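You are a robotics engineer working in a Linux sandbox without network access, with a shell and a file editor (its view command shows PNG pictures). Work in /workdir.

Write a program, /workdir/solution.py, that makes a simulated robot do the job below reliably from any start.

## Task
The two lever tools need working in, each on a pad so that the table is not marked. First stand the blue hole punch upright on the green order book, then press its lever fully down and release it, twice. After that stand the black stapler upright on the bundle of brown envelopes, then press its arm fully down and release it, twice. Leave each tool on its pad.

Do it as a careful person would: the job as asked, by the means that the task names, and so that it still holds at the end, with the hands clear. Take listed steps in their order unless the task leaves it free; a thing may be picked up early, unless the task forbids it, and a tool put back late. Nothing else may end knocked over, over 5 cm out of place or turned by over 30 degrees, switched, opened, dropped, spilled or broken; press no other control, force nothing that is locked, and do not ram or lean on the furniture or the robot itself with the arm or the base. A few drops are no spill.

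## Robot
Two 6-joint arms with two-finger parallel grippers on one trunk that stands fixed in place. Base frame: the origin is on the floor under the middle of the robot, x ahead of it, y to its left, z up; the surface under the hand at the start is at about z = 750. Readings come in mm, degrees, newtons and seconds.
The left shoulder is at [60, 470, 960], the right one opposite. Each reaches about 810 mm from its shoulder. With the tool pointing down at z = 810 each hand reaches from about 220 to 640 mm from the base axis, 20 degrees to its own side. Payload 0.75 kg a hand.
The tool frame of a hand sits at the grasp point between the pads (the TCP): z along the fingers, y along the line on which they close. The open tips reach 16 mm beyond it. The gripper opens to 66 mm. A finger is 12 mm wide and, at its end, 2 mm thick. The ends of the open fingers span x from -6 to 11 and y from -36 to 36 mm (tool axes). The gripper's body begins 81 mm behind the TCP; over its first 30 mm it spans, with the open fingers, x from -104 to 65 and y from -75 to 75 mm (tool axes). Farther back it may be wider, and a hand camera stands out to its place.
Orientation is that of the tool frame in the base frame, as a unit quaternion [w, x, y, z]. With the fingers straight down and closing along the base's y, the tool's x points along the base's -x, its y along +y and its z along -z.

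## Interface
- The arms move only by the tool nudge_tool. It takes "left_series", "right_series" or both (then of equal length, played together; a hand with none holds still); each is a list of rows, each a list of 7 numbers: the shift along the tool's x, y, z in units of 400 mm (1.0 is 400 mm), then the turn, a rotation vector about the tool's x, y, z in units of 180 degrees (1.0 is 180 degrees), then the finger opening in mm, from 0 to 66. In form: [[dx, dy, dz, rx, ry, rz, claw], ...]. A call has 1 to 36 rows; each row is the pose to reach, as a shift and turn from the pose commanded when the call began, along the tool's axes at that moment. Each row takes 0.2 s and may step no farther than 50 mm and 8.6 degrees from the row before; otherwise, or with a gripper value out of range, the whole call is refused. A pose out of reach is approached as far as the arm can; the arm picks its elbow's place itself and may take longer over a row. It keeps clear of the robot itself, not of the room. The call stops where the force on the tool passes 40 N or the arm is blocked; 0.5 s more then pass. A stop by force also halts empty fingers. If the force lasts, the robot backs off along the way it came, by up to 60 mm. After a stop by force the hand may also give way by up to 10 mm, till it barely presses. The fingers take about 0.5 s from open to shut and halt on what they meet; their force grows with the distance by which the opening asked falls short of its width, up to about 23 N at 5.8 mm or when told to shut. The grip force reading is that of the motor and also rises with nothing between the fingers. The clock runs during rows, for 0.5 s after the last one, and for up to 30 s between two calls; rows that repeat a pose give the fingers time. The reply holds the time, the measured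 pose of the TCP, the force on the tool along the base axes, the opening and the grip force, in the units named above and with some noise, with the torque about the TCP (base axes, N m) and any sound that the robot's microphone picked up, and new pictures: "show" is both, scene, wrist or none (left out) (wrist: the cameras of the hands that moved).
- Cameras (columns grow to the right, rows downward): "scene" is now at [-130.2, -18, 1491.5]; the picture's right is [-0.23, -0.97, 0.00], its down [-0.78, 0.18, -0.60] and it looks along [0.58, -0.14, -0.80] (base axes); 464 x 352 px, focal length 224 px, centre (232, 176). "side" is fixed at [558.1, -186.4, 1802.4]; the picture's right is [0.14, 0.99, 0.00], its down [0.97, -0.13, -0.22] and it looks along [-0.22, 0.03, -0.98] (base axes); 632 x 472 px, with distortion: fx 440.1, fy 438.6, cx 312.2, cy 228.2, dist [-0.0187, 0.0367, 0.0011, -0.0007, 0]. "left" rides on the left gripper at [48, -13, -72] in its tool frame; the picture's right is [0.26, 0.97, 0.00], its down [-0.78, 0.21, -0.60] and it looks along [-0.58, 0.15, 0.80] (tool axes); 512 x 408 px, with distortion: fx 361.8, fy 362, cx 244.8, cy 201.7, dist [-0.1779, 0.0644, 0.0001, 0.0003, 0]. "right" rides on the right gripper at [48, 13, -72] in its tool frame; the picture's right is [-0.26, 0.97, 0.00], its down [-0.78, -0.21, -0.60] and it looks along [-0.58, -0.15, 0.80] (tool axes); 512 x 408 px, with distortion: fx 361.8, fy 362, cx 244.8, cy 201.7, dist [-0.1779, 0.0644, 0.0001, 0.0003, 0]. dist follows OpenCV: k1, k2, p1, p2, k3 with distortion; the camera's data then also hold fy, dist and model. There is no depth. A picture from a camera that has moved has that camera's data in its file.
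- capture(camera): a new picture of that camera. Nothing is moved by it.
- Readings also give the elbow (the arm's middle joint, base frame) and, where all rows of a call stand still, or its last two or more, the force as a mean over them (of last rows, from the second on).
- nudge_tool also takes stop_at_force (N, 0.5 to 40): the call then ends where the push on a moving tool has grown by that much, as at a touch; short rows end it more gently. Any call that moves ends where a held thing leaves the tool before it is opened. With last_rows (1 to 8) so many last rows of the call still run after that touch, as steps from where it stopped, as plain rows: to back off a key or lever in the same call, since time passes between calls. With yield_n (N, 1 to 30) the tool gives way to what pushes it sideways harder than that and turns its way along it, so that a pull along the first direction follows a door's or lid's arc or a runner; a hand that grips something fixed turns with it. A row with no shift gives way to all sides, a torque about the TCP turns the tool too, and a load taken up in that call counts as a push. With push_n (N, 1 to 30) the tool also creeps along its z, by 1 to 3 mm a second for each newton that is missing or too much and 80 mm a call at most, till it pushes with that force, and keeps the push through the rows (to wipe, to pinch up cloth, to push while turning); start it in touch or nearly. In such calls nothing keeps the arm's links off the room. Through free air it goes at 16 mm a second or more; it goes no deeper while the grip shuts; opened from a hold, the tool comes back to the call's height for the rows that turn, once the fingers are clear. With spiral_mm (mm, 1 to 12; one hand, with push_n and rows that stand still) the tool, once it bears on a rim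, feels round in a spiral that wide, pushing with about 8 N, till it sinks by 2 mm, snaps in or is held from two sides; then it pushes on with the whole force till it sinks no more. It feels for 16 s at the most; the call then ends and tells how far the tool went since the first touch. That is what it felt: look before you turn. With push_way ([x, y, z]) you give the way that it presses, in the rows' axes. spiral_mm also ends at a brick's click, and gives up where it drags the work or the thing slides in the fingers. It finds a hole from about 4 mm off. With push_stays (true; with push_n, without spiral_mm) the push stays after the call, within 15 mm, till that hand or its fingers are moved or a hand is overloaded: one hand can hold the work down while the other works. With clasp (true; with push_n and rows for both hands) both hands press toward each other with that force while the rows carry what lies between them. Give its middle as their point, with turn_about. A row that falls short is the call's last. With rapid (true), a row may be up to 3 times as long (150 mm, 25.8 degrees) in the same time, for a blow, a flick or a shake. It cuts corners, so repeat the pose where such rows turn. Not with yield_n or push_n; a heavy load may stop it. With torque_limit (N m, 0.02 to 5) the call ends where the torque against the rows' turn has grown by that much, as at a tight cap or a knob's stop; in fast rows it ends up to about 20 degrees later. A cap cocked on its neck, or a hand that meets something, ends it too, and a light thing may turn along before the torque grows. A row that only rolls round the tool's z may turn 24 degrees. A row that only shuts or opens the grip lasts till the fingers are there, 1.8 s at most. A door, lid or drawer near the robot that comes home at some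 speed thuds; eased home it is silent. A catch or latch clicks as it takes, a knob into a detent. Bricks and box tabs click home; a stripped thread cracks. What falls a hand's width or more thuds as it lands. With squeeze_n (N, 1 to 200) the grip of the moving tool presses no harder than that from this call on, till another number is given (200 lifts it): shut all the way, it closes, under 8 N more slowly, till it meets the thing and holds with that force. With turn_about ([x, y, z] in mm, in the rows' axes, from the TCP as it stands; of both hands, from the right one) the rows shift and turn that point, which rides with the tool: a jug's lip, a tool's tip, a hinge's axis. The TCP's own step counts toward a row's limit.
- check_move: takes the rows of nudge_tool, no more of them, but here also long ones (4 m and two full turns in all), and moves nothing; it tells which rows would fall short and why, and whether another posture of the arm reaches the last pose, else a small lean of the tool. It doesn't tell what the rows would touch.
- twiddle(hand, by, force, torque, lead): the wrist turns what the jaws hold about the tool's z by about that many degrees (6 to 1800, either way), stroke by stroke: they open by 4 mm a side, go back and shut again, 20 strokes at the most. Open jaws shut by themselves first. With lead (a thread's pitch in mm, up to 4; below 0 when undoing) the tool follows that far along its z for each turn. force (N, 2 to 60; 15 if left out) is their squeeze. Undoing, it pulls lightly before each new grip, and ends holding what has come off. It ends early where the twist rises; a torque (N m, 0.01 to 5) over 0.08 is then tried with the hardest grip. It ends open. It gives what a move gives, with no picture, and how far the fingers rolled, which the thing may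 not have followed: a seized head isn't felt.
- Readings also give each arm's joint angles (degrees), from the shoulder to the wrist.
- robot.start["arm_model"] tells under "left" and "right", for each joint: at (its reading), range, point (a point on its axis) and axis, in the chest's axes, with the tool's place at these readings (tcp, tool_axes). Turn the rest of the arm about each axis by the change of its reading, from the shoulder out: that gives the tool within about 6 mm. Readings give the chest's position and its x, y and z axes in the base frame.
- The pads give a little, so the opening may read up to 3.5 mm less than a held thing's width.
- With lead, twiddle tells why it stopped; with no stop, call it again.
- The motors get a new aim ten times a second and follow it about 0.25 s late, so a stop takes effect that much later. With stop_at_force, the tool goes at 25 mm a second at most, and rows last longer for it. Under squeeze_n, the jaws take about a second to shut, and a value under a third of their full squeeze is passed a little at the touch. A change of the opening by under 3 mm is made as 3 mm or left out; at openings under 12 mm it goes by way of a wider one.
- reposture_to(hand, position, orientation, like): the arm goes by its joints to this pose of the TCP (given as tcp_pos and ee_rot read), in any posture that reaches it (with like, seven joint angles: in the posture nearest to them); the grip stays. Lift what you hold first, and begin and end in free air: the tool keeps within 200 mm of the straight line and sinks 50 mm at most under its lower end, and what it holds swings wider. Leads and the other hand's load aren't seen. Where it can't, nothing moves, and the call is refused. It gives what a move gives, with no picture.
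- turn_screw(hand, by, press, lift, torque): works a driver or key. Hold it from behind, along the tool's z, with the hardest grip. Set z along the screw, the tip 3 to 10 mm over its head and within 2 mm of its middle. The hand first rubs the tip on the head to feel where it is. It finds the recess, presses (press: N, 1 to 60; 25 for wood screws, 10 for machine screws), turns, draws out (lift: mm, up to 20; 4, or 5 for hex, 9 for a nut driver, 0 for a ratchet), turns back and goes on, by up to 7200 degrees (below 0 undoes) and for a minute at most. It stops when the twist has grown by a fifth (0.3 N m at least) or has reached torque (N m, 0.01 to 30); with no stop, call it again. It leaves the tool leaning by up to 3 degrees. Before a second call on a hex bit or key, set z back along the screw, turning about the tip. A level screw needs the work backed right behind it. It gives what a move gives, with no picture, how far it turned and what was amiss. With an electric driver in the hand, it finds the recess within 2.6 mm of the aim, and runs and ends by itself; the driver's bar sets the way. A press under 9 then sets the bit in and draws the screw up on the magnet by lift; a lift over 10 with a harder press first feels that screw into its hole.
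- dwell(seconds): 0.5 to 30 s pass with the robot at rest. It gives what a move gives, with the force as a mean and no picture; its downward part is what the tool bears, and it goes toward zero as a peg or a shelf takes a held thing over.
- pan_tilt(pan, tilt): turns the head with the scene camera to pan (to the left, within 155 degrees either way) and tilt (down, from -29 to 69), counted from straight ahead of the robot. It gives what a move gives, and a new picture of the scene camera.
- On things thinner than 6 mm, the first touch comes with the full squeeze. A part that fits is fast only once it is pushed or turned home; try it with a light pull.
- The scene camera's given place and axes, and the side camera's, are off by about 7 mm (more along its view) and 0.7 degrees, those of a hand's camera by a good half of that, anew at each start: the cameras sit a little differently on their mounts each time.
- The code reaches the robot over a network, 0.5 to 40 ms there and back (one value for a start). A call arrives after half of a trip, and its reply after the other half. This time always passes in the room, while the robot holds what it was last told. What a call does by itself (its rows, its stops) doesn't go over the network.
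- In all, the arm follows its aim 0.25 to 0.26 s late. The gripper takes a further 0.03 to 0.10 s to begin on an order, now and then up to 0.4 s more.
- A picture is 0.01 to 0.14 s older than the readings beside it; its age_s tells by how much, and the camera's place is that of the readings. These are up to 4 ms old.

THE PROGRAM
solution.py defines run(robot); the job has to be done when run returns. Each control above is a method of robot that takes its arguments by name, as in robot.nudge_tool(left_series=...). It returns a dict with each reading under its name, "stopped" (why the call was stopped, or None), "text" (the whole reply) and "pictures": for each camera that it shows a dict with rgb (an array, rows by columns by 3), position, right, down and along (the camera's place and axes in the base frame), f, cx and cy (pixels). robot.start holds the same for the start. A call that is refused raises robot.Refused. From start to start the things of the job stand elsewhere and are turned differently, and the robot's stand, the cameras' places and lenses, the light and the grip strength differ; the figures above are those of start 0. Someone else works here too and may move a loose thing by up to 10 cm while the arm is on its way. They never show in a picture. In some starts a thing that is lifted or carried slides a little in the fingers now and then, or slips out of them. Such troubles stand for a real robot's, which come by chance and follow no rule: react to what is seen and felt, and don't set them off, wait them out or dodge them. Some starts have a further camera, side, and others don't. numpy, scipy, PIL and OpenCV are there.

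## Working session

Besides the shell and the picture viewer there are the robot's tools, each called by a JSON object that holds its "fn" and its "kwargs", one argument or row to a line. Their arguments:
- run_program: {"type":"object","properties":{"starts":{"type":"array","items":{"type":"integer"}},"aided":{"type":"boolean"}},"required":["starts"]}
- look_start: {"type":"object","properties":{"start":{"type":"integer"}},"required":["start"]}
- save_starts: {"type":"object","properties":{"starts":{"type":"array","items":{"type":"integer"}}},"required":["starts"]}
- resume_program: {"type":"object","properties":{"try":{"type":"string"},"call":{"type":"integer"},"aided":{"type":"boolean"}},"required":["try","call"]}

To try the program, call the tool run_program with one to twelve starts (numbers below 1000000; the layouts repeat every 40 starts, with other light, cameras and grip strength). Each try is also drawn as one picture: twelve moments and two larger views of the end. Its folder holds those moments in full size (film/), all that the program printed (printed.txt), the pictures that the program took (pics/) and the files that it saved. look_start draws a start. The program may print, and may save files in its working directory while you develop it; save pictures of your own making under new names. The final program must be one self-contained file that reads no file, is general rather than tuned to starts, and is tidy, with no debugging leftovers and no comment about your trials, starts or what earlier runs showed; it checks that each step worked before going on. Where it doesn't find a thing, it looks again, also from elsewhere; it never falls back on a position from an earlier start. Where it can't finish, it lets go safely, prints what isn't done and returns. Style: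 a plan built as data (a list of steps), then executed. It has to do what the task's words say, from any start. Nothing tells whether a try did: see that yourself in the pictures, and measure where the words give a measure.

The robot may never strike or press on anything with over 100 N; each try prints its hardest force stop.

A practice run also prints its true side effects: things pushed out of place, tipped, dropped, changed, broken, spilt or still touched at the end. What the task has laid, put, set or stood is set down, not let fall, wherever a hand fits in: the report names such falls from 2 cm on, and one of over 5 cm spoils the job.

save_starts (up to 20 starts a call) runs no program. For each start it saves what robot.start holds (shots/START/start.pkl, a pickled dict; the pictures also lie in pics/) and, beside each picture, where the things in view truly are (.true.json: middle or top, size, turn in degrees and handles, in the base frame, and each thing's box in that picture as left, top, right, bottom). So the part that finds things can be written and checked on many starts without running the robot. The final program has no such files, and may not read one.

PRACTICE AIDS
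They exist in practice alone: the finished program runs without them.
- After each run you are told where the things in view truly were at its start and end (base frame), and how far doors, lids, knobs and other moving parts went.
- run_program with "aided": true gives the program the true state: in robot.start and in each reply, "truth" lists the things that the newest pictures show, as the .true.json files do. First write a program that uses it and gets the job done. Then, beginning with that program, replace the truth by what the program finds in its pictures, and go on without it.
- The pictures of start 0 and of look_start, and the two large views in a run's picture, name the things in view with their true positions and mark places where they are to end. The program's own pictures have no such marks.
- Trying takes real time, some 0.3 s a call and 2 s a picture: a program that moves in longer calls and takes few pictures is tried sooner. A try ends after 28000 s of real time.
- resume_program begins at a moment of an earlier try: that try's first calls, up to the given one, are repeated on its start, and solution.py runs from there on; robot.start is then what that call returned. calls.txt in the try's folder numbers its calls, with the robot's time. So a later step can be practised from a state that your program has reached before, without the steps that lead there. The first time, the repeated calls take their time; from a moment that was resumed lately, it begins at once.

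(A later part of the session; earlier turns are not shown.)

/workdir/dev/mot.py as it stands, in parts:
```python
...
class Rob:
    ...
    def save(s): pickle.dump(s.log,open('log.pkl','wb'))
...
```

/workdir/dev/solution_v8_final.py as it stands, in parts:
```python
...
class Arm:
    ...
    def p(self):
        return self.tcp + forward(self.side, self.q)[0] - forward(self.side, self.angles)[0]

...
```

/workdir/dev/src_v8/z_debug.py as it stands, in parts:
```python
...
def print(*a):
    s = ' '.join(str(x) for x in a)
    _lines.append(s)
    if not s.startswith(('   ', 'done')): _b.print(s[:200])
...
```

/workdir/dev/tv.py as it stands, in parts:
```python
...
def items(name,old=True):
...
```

View /tmp/m.png

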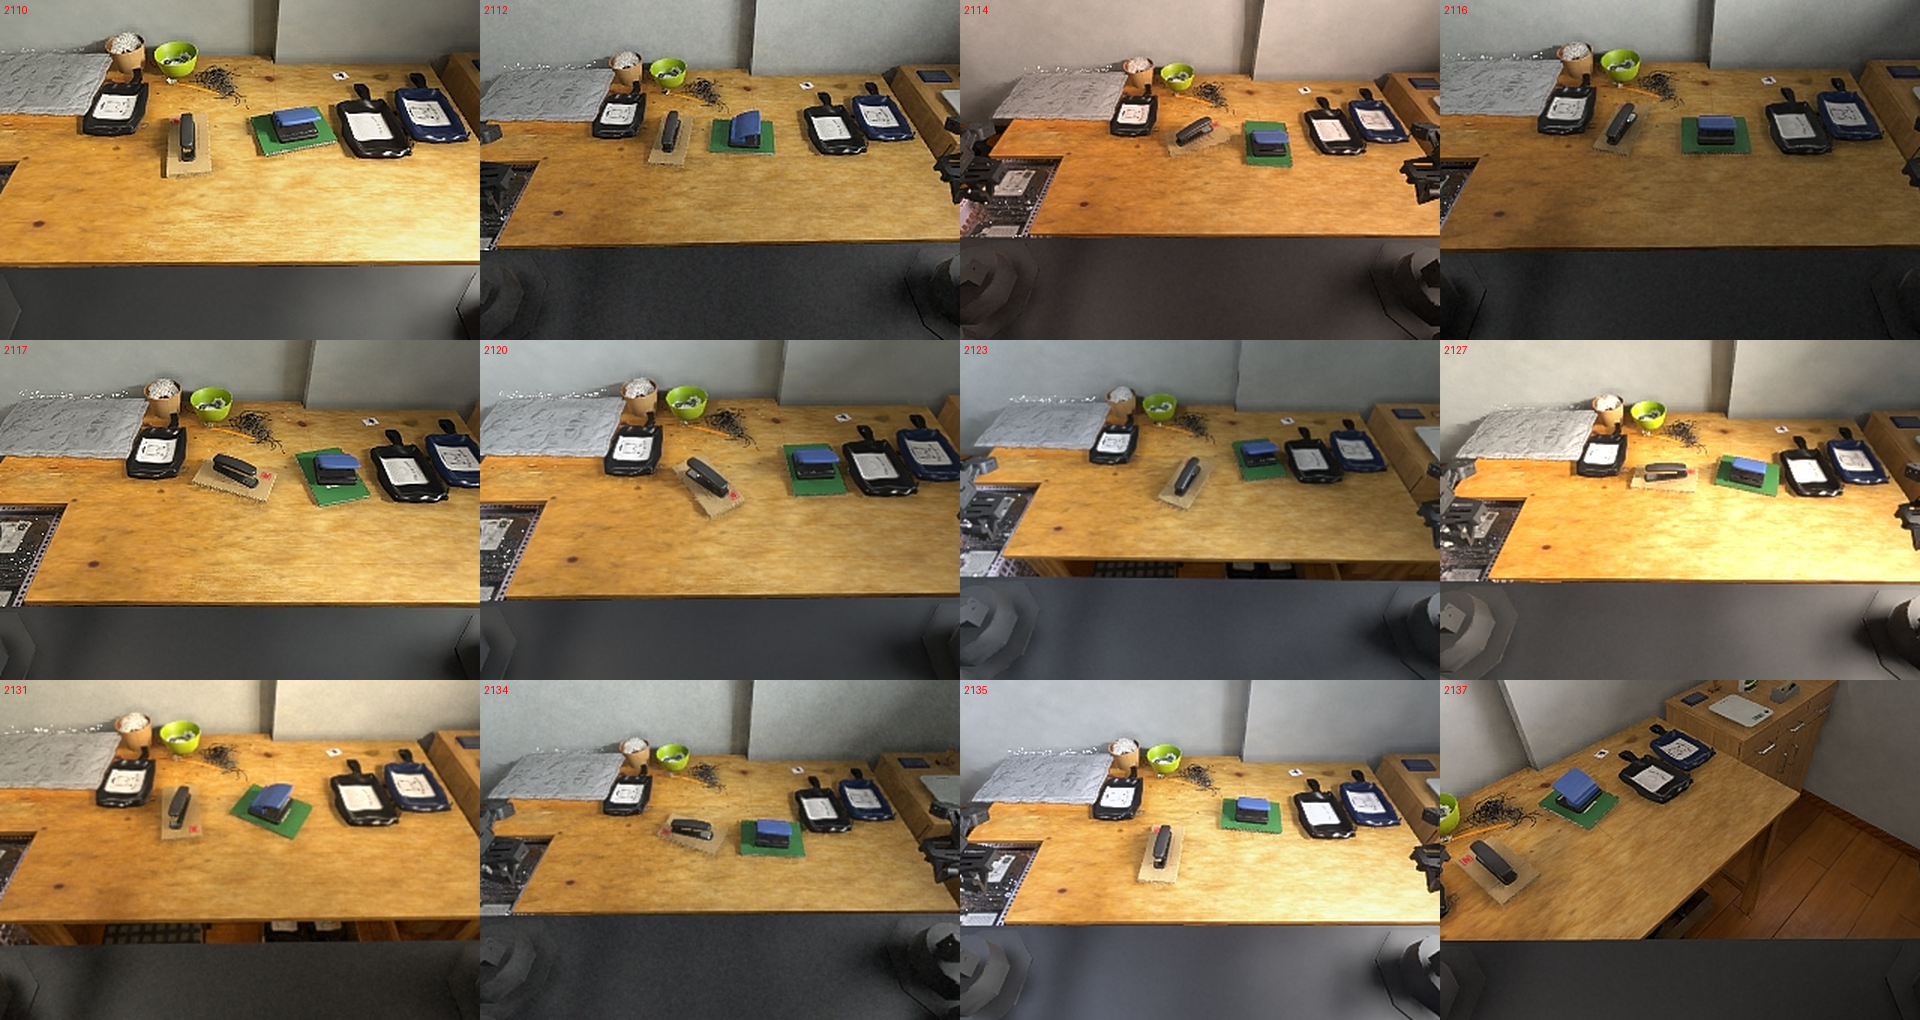

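{"fn": "run_program", "kwargs": {
  "starts": [2121,2124,2129,2130,2133,2140,2141,2142,2144,2146,2148,2153]
}}

```text
start 2121: the program ran to its end; ended at 250 s after 207 calls; force stops 0; side effects: none; picture: runs/043_start2121/film.png
truly, at the start (base frame, mm): hole punch middle [284.0, -199.0, 769.0], turned 144.0 degrees; order book middle [616.0, -172.0, 756.0], turned 80.0 degrees; hole punch lever middle [290.0, -191.0, 808.0], turned to -0.0 degrees (shut 0.0, open 16.0); stapler middle [455.0, 76.0, 766.0], turned 79.0 degrees; bundle of envelopes middle [602.0, 127.0, 757.0], turned -110.0 degrees; stapler arm middle [455.0, 77.0, 791.0], turned to -0.0 degrees (shut 0.0, open 9.0)
truly, at the end (base frame, mm): hole punch middle [606.0, -156.0, 782.0], turned -95.0 degrees; order book middle [617.0, -172.0, 756.0], turned 80.0 degrees; hole punch lever middle [596.0, -156.0, 821.0], turned to -0.0 degrees (shut 0.0, open 16.0); stapler middle [603.0, 131.0, 780.0], turned 100.0 degrees; bundle of envelopes middle [602.0, 127.0, 757.0], turned -110.0 degrees; stapler arm middle [602.0, 132.0, 805.0], turned to -0.0 degrees (shut 0.0, open 9.0)
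truly, parts that move: hole punch lever turns from 0 (shut) to 16 (open) degrees: -0 at the start, -0 to 16 on the way, -0 at the end; stapler arm turns from 0 (shut) to 9 (open) degrees: -0 at the start, -0 to 9 on the way, -0 at the end
done: find the tools and the pads
done: stand the hole punch on the order book
done: press the hole punch a first time
done: press the hole punch a second time
done: stand the stapler on the envelopes
done: press the stapler a first time
done: press the stapler a second time
done: see that each tool is left on its pad

start 2124: the program ran to its end; ended at 244 s after 207 calls; force stops 0; side effects: none; picture: runs/043_start2124/film.png
truly, at the start (base frame, mm): hole punch middle [330.0, -301.0, 769.0], turned 38.0 degrees; order book middle [471.0, -81.0, 756.0], turned 3.0 degrees; hole punch lever middle [336.0, -309.0, 808.0], turned to -0.0 degrees (shut 0.0, open 16.0); stapler middle [370.0, 261.0, 766.0], turned -97.0 degrees; bundle of envelopes middle [531.0, 174.0, 757.0], turned 75.0 degrees; stapler arm middle [370.0, 260.0, 791.0], turned to -0.0 degrees (shut 0.0, open 9.0)
truly, at the end (base frame, mm): hole punch middle [476.0, -82.0, 782.0], turned 4.0 degrees; order book middle [472.0, -81.0, 756.0], turned 3.0 degrees; hole punch lever middle [477.0, -92.0, 821.0], turned to -0.0 degrees (shut 0.0, open 16.0); stapler middle [539.0, 169.0, 780.0], turned -105.0 degrees; bundle of envelopes middle [533.0, 172.0, 757.0], turned 75.0 degrees; stapler arm middle [539.0, 168.0, 805.0], turned to -0.0 degrees (shut 0.0, open 9.0)
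truly, parts that move: hole punch lever turns from 0 (shut) to 16 (open) degrees: -0 at the start, -0 to 16 on the way, -0 at the end; stapler arm turns from 0 (shut) to 9 (open) degrees: -0 at the start, -0 to 9 on the way, -0 at the end
done: find the tools and the pads
done: stand the hole punch on the order book
done: press the hole punch a first time
done: press the hole punch a second time
done: stand the stapler on the envelopes
done: press the stapler a first time
done: press the stapler a second time
done: see that each tool is left on its pad

start 2129: the program ran to its end; ended at 345 s after 267 calls; force stops 0; side effects: none; picture: runs/043_start2129/film.png
truly, at the start (base frame, mm): hole punch middle [414.0, -353.0, 769.0], turned -165.0 degrees; order book middle [687.0, -240.0, 756.0], turned 92.0 degrees; hole punch lever middle [411.0, -343.0, 808.0], turned to -0.0 degrees (shut 0.0, open 16.0); stapler middle [334.0, 187.0, 766.0], turned 12.0 degrees; bundle of envelopes middle [565.0, -63.0, 757.0], turned -1.0 degrees; stapler arm middle [335.0, 187.0, 791.0], turned to -0.0 degrees (shut 0.0, open 9.0)
truly, at the end (base frame, mm): hole punch middle [690.0, -236.0, 782.0], turned -87.0 degrees; order book middle [688.0, -240.0, 756.0], turned 92.0 degrees; hole punch lever middle [679.0, -236.0, 821.0], turned to -0.0 degrees (shut 0.0, open 16.0); stapler middle [562.0, -61.0, 780.0], turned 179.0 degrees; bundle of envelopes middle [565.0, -63.0, 757.0], turned -1.0 degrees; stapler arm middle [561.0, -61.0, 805.0], turned to -0.0 degrees (shut 0.0, open 9.0)
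truly, parts that move: hole punch lever turns from 0 (shut) to 16 (open) degrees: -0 at the start, -0 to 16 on the way, -0 at the end; stapler arm turns from 0 (shut) to 9 (open) degrees: -0 at the start, -0 to 9 on the way, -0 at the end
done: find the tools and the pads
done: stand the hole punch on the order book
done: press the hole punch a first time
done: press the hole punch a second time
done: stand the stapler on the envelopes
done: press the stapler a first time
done: press the stapler a second time
done: see that each tool is left on its pad

start 2130: the program ran to its end; ended at 313 s after 241 calls; force stops 0; side effects: none; picture: runs/043_start2130/film.png
truly, at the start (base frame, mm): hole punch middle [275.0, -412.0, 769.0], turned 65.0 degrees; order book middle [568.0, -251.0, 756.0], turned 77.0 degrees; hole punch lever middle [284.0, -416.0, 808.0], turned to -0.0 degrees (shut 0.0, open 16.0); stapler middle [396.0, 170.0, 766.0], turned -17.0 degrees; bundle of envelopes middle [582.0, 16.0, 757.0], turned 80.0 degrees; stapler arm middle [397.0, 170.0, 791.0], turned to -0.0 degrees (shut 0.0, open 9.0)
truly, at the end (base frame, mm): hole punch middle [563.0, -247.0, 782.0], turned -103.0 degrees; order book middle [569.0, -251.0, 756.0], turned 77.0 degrees; hole punch lever middle [552.0, -245.0, 821.0], turned to -0.0 degrees (shut 0.0, open 16.0); stapler middle [580.0, 17.0, 780.0], turned 109.0 degrees; bundle of envelopes middle [581.0, 17.0, 757.0], turned 80.0 degrees; stapler arm middle [579.0, 19.0, 805.0], turned to -0.0 degrees (shut 0.0, open 9.0)
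truly, parts that move: hole punch lever turns from 0 (shut) to 16 (open) degrees: -0 at the start, -0 to 16 on the way, -0 at the end; stapler arm turns from 0 (shut) to 9 (open) degrees: -0 at the start, -0 to 9 on the way, -0 at the end
done: find the tools and the pads
done: stand the hole punch on the order book
done: press the hole punch a first time
done: press the hole punch a second time
done: stand the stapler on the envelopes
done: press the stapler a first time
done: press the stapler a second time
done: see that each tool is left on its pad

start 2133: the program ran to its end; ended at 239 s after 195 calls; force stops 0; side effects: none; picture: runs/043_start2133/film.png
truly, at the start (base frame, mm): hole punch middle [289.0, -214.0, 769.0], turned -83.0 degrees; order book middle [554.0, -146.0, 756.0], turned 96.0 degrees; hole punch lever middle [279.0, -215.0, 808.0], turned to -0.0 degrees (shut 0.0, open 16.0); stapler middle [317.0, 283.0, 766.0], turned -89.0 degrees; bundle of envelopes middle [490.0, 133.0, 757.0], turned 18.0 degrees; stapler arm middle [317.0, 282.0, 791.0], turned to -0.0 degrees (shut 0.0, open 9.0)
truly, at the end (base frame, mm): hole punch middle [548.0, -150.0, 782.0], turned -85.0 degrees; order book middle [555.0, -146.0, 756.0], turned 96.0 degrees; hole punch lever middle [538.0, -151.0, 821.0], turned to -0.0 degrees (shut 0.0, open 16.0); stapler middle [491.0, 133.0, 780.0], turned -163.0 degrees; bundle of envelopes middle [491.0, 132.0, 757.0], turned 18.0 degrees; stapler arm middle [490.0, 133.0, 805.0], turned to -0.0 degrees (shut 0.0, open 9.0)
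truly, parts that move: hole punch lever turns from 0 (shut) to 16 (open) degrees: -0 at the start, -0 to 16 on the way, -0 at the end; stapler arm turns from 0 (shut) to 9 (open) degrees: -0 at the start, -0 to 9 on the way, -0 at the end
done: find the tools and the pads
done: stand the hole punch on the order book
done: press the hole punch a first time
done: press the hole punch a second time
done: stand the stapler on the envelopes
done: press the stapler a first time
done: press the stapler a second time
done: see that each tool is left on its pad

start 2140: the program ran to its end; ended at 266 s after 213 calls; force stops 0; side effects: none; picture: runs/043_start2140/film.png
truly, at the start (base frame, mm): hole punch middle [315.0, -343.0, 769.0], turned 62.0 degrees; order book middle [620.0, -271.0, 756.0], turned -97.0 degrees; hole punch lever middle [324.0, -348.0, 808.0], turned to -0.0 degrees (shut 0.0, open 16.0); stapler middle [316.0, 202.0, 766.0], turned 114.0 degrees; bundle of envelopes middle [557.0, 26.0, 757.0], turned 146.0 degrees; stapler arm middle [315.0, 203.0, 791.0], turned to -0.0 degrees (shut 0.0, open 9.0)
truly, at the end (base frame, mm): hole punch middle [614.0, -263.0, 782.0], turned -99.0 degrees; order book middle [621.0, -271.0, 756.0], turned -97.0 degrees; hole punch lever middle [604.0, -262.0, 821.0], turned to -0.0 degrees (shut 0.0, open 16.0); stapler middle [559.0, 26.0, 780.0], turned 139.0 degrees; bundle of envelopes middle [558.0, 25.0, 757.0], turned 146.0 degrees; stapler arm middle [558.0, 27.0, 805.0], turned to -0.0 degrees (shut 0.0, open 9.0)
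truly, parts that move: hole punch lever turns from 0 (shut) to 16 (open) degrees: -0 at the start, -0 to 16 on the way, -0 at the end; stapler arm turns from 0 (shut) to 9 (open) degrees: -0 at the start, -0 to 9 on the way, -0 at the end
done: find the tools and the pads
done: stand the hole punch on the order book
done: press the hole punch a first time
done: press the hole punch a second time
done: stand the stapler on the envelopes
done: press the stapler a first time
done: press the stapler a second time
done: see that each tool is left on its pad

start 2141: the program ran to its end; ended at 263 s after 220 calls; force stops 0; side effects: none; picture: runs/043_start2141/film.png
truly, at the start (base frame, mm): hole punch middle [319.0, -198.0, 769.0], turned -173.0 degrees; order book middle [571.0, -242.0, 756.0], turned 161.0 degrees; hole punch lever middle [318.0, -188.0, 808.0], turned to -0.0 degrees (shut 0.0, open 16.0); stapler middle [406.0, 134.0, 766.0], turned 29.0 degrees; bundle of envelopes middle [633.0, 72.0, 757.0], turned -171.0 degrees; stapler arm middle [407.0, 135.0, 791.0], turned to -0.0 degrees (shut 0.0, open 9.0); wave pouch middle [622.0, -481.0, 759.0], its own corners [[505.0, -410.0, 762.0], [509.0, -556.0, 766.0], [552.0, -577.0, 762.0], [806.0, -468.0, 762.0]], 96% lying open
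truly, at the end (base frame, mm): hole punch middle [562.0, -239.0, 782.0], turned -110.0 degrees; order book middle [572.0, -242.0, 756.0], turned 161.0 degrees; hole punch lever middle [553.0, -235.0, 821.0], turned to -0.0 degrees (shut 0.0, open 16.0); stapler middle [621.0, 65.0, 780.0], turned -5.0 degrees; bundle of envelopes middle [635.0, 70.0, 757.0], turned -170.0 degrees; stapler arm middle [622.0, 65.0, 805.0], turned to -0.0 degrees (shut 0.0, open 9.0)
truly, parts that move: hole punch lever turns from 0 (shut) to 16 (open) degrees: -0 at the start, -0 to 16 on the way, -0 at the end; stapler arm turns from 0 (shut) to 9 (open) degrees: -0 at the start, -0 to 9 on the way, -0 at the end
done: find the tools and the pads
done: stand the hole punch on the order book
done: press the hole punch a first time
done: press the hole punch a second time
done: stand the stapler on the envelopes
done: press the stapler a first time
done: press the stapler a second time
done: see that each tool is left on its pad

start 2142: the program ran to its end; ended at 273 s after 223 calls; force stops 0; side effects: none; picture: runs/043_start2142/film.png
truly, at the start (base frame, mm): hole punch middle [343.0, -227.0, 769.0], turned -6.0 degrees; order book middle [646.0, -198.0, 756.0], turned -106.0 degrees; hole punch lever middle [342.0, -237.0, 808.0], turned to -0.0 degrees (shut 0.0, open 16.0); stapler middle [368.0, 90.0, 766.0], turned -28.0 degrees; bundle of envelopes middle [592.0, 62.0, 757.0], turned 118.0 degrees; stapler arm middle [369.0, 89.0, 791.0], turned to -0.0 degrees (shut 0.0, open 9.0)
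truly, at the end (base frame, mm): hole punch middle [647.0, -194.0, 782.0], turned -107.0 degrees; order book middle [647.0, -197.0, 756.0], turned -106.0 degrees; hole punch lever middle [637.0, -191.0, 821.0], turned to -0.0 degrees (shut 0.0, open 16.0); stapler middle [583.0, 59.0, 780.0], turned -54.0 degrees; bundle of envelopes middle [596.0, 59.0, 757.0], turned 118.0 degrees; stapler arm middle [583.0, 58.0, 805.0], turned to -0.0 degrees (shut 0.0, open 9.0)
truly, parts that move: hole punch lever turns from 0 (shut) to 16 (open) degrees: -0 at the start, -0 to 16 on the way, -0 at the end; stapler arm turns from 0 (shut) to 9 (open) degrees: -0 at the start, -0 to 9 on the way, -0 at the end
done: find the tools and the pads
done: stand the hole punch on the order book
done: press the hole punch a first time
done: press the hole punch a second time
done: stand the stapler on the envelopes
done: press the stapler a first time
done: press the stapler a second time
done: see that each tool is left on its pad

start 2144: the program ran to its end; ended at 269 s after 217 calls; force stops 0; side effects: none; picture: runs/043_start2144/film.png
truly, at the start (base frame, mm): hole punch middle [308.0, -268.0, 769.0], turned -120.0 degrees; order book middle [643.0, -97.0, 756.0], turned 3.0 degrees; hole punch lever middle [299.0, -263.0, 808.0], turned to -0.0 degrees (shut 0.0, open 16.0); stapler middle [447.0, 262.0, 766.0], turned 171.0 degrees; bundle of envelopes middle [574.0, 113.0, 757.0], turned -176.0 degrees; stapler arm middle [446.0, 262.0, 791.0], turned to -0.0 degrees (shut 0.0, open 9.0)
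truly, at the end (base frame, mm): hole punch middle [648.0, -96.0, 782.0], turned -88.0 degrees; order book middle [643.0, -97.0, 756.0], turned 3.0 degrees; hole punch lever middle [638.0, -96.0, 821.0], turned to -0.0 degrees (shut 0.0, open 16.0); stapler middle [573.0, 107.0, 780.0], turned -177.0 degrees; bundle of envelopes middle [574.0, 112.0, 757.0], turned -176.0 degrees; stapler arm middle [571.0, 107.0, 805.0], turned to -0.0 degrees (shut 0.0, open 9.0)
truly, parts that move: hole punch lever turns from 0 (shut) to 16 (open) degrees: -0 at the start, -0 to 16 on the way, -0 at the end; stapler arm turns from 0 (shut) to 9 (open) degrees: -0 at the start, -0 to 9 on the way, -0 at the end
done: find the tools and the pads
done: stand the hole punch on the order book
done: press the hole punch a first time
done: press the hole punch a second time
done: stand the stapler on the envelopes
done: press the stapler a first time
done: press the stapler a second time
done: see that each tool is left on its pad

start 2146: the program ran to its end; ended at 275 s after 225 calls; force stops 0; side effects: none; picture: runs/043_start2146/film.png
truly, at the start (base frame, mm): hole punch middle [308.0, -174.0, 769.0], turned 113.0 degrees; order book middle [518.0, -189.0, 756.0], turned -93.0 degrees; hole punch lever middle [317.0, -170.0, 808.0], turned to -0.0 degrees (shut 0.0, open 16.0); stapler middle [279.0, 75.0, 766.0], turned 107.0 degrees; bundle of envelopes middle [408.0, 95.0, 757.0], turned 97.0 degrees; stapler arm middle [279.0, 76.0, 791.0], turned to -0.0 degrees (shut 0.0, open 9.0); wave pouch middle [622.0, -431.0, 759.0], its own corners [[505.0, -360.0, 762.0], [509.0, -506.0, 766.0], [552.0, -527.0, 762.0], [806.0, -418.0, 762.0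]], 96% lying open
truly, at the end (base frame, mm): hole punch middle [513.0, -198.0, 782.0], turned -3.0 degrees; order book middle [519.0, -188.0, 756.0], turned -93.0 degrees; hole punch lever middle [513.0, -209.0, 821.0], turned to -0.0 degrees (shut 0.0, open 16.0); stapler middle [410.0, 93.0, 780.0], turned 98.0 degrees; bundle of envelopes middle [409.0, 94.0, 757.0], turned 97.0 degrees; stapler arm middle [410.0, 94.0, 805.0], turned to -0.0 degrees (shut 0.0, open 9.0)
truly, parts that move: hole punch lever turns from 0 (shut) to 16 (open) degrees: -0 at the start, -0 to 16 on the way, -0 at the end; stapler arm turns from 0 (shut) to 9 (open) degrees: -0 at the start, -0 to 9 on the way, -0 at the end
done: find the tools and the pads
done: stand the hole punch on the order book
done: press the hole punch a first time
done: press the hole punch a second time
done: stand the stapler on the envelopes
done: press the stapler a first time
done: press the stapler a second time
done: see that each tool is left on its pad

start 2148: the program ran to its end; ended at 259 s after 212 calls; force stops 0; side effects: none; picture: runs/043_start2148/film.png
truly, at the start (base frame, mm): hole punch middle [313.0, -236.0, 769.0], turned -10.0 degrees; order book middle [594.0, -202.0, 756.0], turned -80.0 degrees; hole punch lever middle [311.0, -246.0, 808.0], turned to -0.0 degrees (shut 0.0, open 16.0); stapler middle [359.0, 233.0, 766.0], turned 39.0 degrees; bundle of envelopes middle [510.0, 164.0, 757.0], turned 90.0 degrees; stapler arm middle [360.0, 234.0, 791.0], turned to -0.0 degrees (shut 0.0, open 9.0)
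truly, at the end (base frame, mm): hole punch middle [589.0, -202.0, 782.0], turned -81.0 degrees; order book middle [595.0, -201.0, 756.0], turned -80.0 degrees; hole punch lever middle [579.0, -204.0, 821.0], turned to -0.0 degrees (shut 0.0, open 16.0); stapler middle [512.0, 163.0, 780.0], turned 91.0 degrees; bundle of envelopes middle [512.0, 163.0, 757.0], turned 90.0 degrees; stapler arm middle [512.0, 164.0, 805.0], turned to -0.0 degrees (shut 0.0, open 9.0)
truly, parts that move: hole punch lever turns from 0 (shut) to 16 (open) degrees: -0 at the start, -0 to 16 on the way, -0 at the end; stapler arm turns from 0 (shut) to 9 (open) degrees: -0 at the start, -0 to 9 on the way, -0 at the end
done: find the tools and the pads
done: stand the hole punch on the order book
done: press the hole punch a first time
done: press the hole punch a second time
done: stand the stapler on the envelopes
done: press the stapler a first time
done: press the stapler a second time
done: see that each tool is left on its pad

start 2153: the program ran to its end; ended at 246 s after 203 calls; force stops 0; side effects: none; picture: runs/043_start2153/film.png
truly, at the start (base frame, mm): hole punch middle [393.0, -231.0, 769.0], turned -163.0 degrees; order book middle [607.0, -203.0, 756.0], turned 65.0 degrees; hole punch lever middle [390.0, -221.0, 808.0], turned to -0.0 degrees (shut 0.0, open 16.0); stapler middle [395.0, 189.0, 766.0], turned -86.0 degrees; bundle of envelopes middle [595.0, 83.0, 757.0], turned -68.0 degrees; stapler arm middle [395.0, 188.0, 791.0], turned to -0.0 degrees (shut 0.0, open 9.0)
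truly, at the end (base frame, mm): hole punch middle [606.0, -202.0, 782.0], turned -115.0 degrees; order book middle [608.0, -203.0, 756.0], turned 65.0 degrees; hole punch lever middle [597.0, -198.0, 821.0], turned to -0.0 degrees (shut 0.0, open 16.0); stapler middle [598.0, 77.0, 780.0], turned -61.0 degrees; bundle of envelopes middle [597.0, 81.0, 757.0], turned -67.0 degrees; stapler arm middle [598.0, 76.0, 805.0], turned to -0.0 degrees (shut 0.0, open 9.0)
truly, parts that move: hole punch lever turns from 0 (shut) to 16 (open) degrees: -0 at the start, -0 to 16 on the way, -0 at the end; stapler arm turns from 0 (shut) to 9 (open) degrees: -0 at the start, -0 to 9 on the way, -0 at the end
done: find the tools and the pads
done: stand the hole punch on the order book
done: press the hole punch a first time
done: press the hole punch a second time
done: stand the stapler on the envelopes
done: press the stapler a first time
done: press the stapler a second time
done: see that each tool is left on its pad
```

```bash
cd /workdir && python - <<'E'
import numpy as np
D={2121:((606,-156,-95),(617,-172,80),(603,131,100),(602,127,-110)),
2124:((476,-82,4),(472,-81,3),(539,169,-105),(533,172,75)),
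2129:((690,-236,-87),(688,-240,92),(562,-61,179),(565,-63,-1)),
2130:((563,-247,-103),(569,-251,77),(580,17,109),(581,17,80)),
2133:((548,-150,-85),(555,-146,96),(491,133,-163),(491,132,18)),
2140:((614,-263,-99),(621,-271,-97),(559,26,139),(558,25,146)),
2141:((562,-239,-110),(572,-242,161),(621,65,-5),(635,70,-170)),
2142:((647,-194,-107),(647,-197,-106),(583,59,-54),(596,59,118)),
2144:((648,-96,-88),(643,-97,3),(573,107,-177),(574,112,-176)),
2146:((513,-198,-3),(519,-188,-93),(410,93,98),(409,94,97)),
2148:((589,-202,-81),(595,-201,-80),(512,163,91),(512,163,90)),
2153:((606,-202,-115),(608,-203,65),(598,77,-61),(597,81,-67))}
def R(a): a=np.radians(a); return np.array([[np.cos(a),-np.sin(a)],[np.sin(a),np.cos(a)]])
def m(t,ts,p,ps):
    c=np.array([[x,y] for x in(-1,1) for y in(-1,1)])*np.array(ts)/2@R(t[2]).T+t[:2]
    return round((np.array(ps)/2-np.abs((c-p[:2])@R(p[2])).max(0)).min())
for s,(a,b,c,d) in D.items(): print(s,m(a,(115,105),b,(150,210)),m(c,(150,38),d,(221,111)))
from PIL import Image, ImageDraw
import glob
ds=sorted(glob.glob('/workdir/runs/043_*'))
W=Image.new('RGB',(4*480,3*340))
for i,d in enumerate(ds):
    f=sorted(glob.glob(d+'/pics/*scene.png'))[-1]
    im=Image.open(f).convert('RGB'); im=im.crop((110,90,370,274)).resize((480,340),Image.LANCZOS); ImageDraw.Draw(im).text((4,4),d[-4:],fill=(255,0,0)); W.paste(im,((i%4)*480,(i//4)*340))
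W.save('/tmp/m.png')
E
md5sum solution.py dev/solution_v8_final.py runs/043_start2153/solution.py runs/042_start2110/solution.py; grep -n "open(\|pickle\|truth\|^import\|^from" solution.py
```

```text
2121 -1 1
2124 13 30
2129 13 32
2130 15 2
2133 13 34
2140 9 26
2141 11 15
2142 14 15
2144 16 30
2146 12 34
2148 17 35
2153 17 28
4cf210240209225fc016aac3bbd2b53a  solution.py
4cf210240209225fc016aac3bbd2b53a  dev/solution_v8_final.py
4cf210240209225fc016aac3bbd2b53a  runs/043_start2153/solution.py
4cf210240209225fc016aac3bbd2b53a  runs/042_start2110/solution.py
6:import itertools
7:import math
8:from collections import Counter
9:from dataclasses import dataclass, replace
10:from functools import cached_property, partial
12:import cv2
13:import numpy as np
14:from scipy.spatial.transform import Rotation
```

View /tmp/m.png

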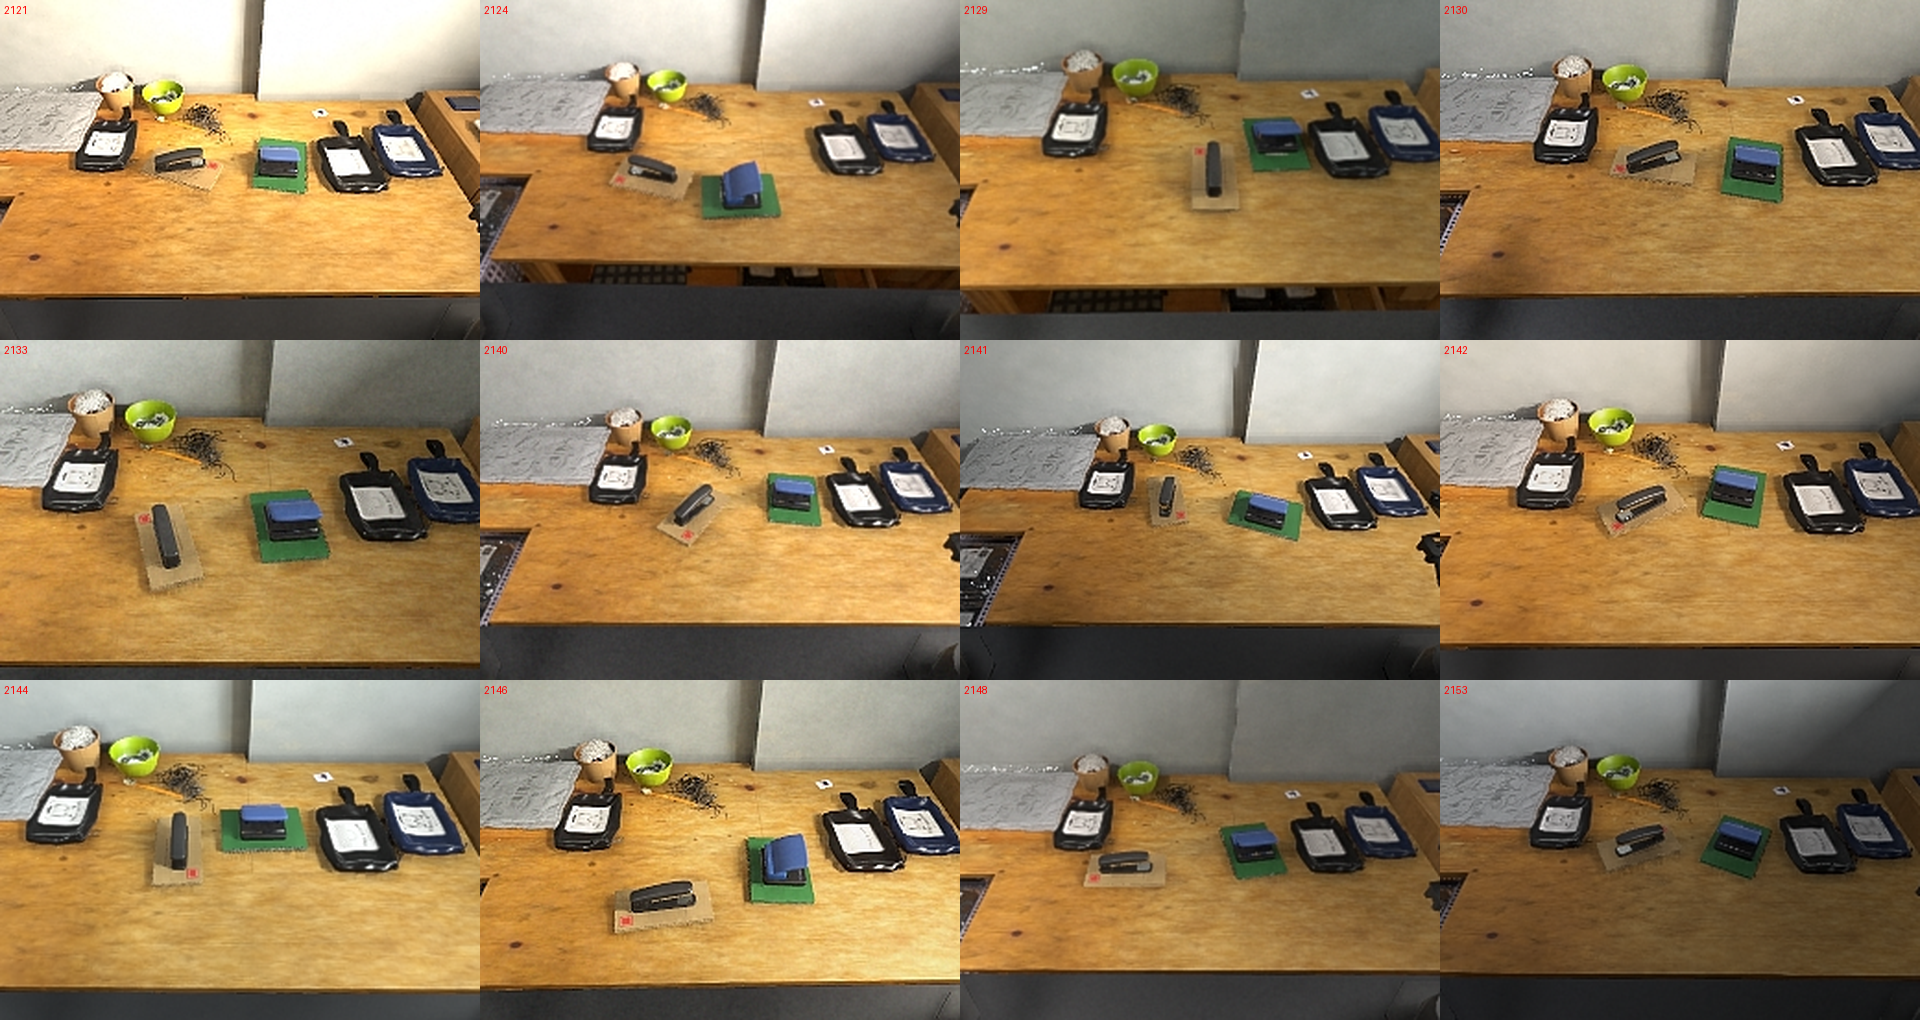

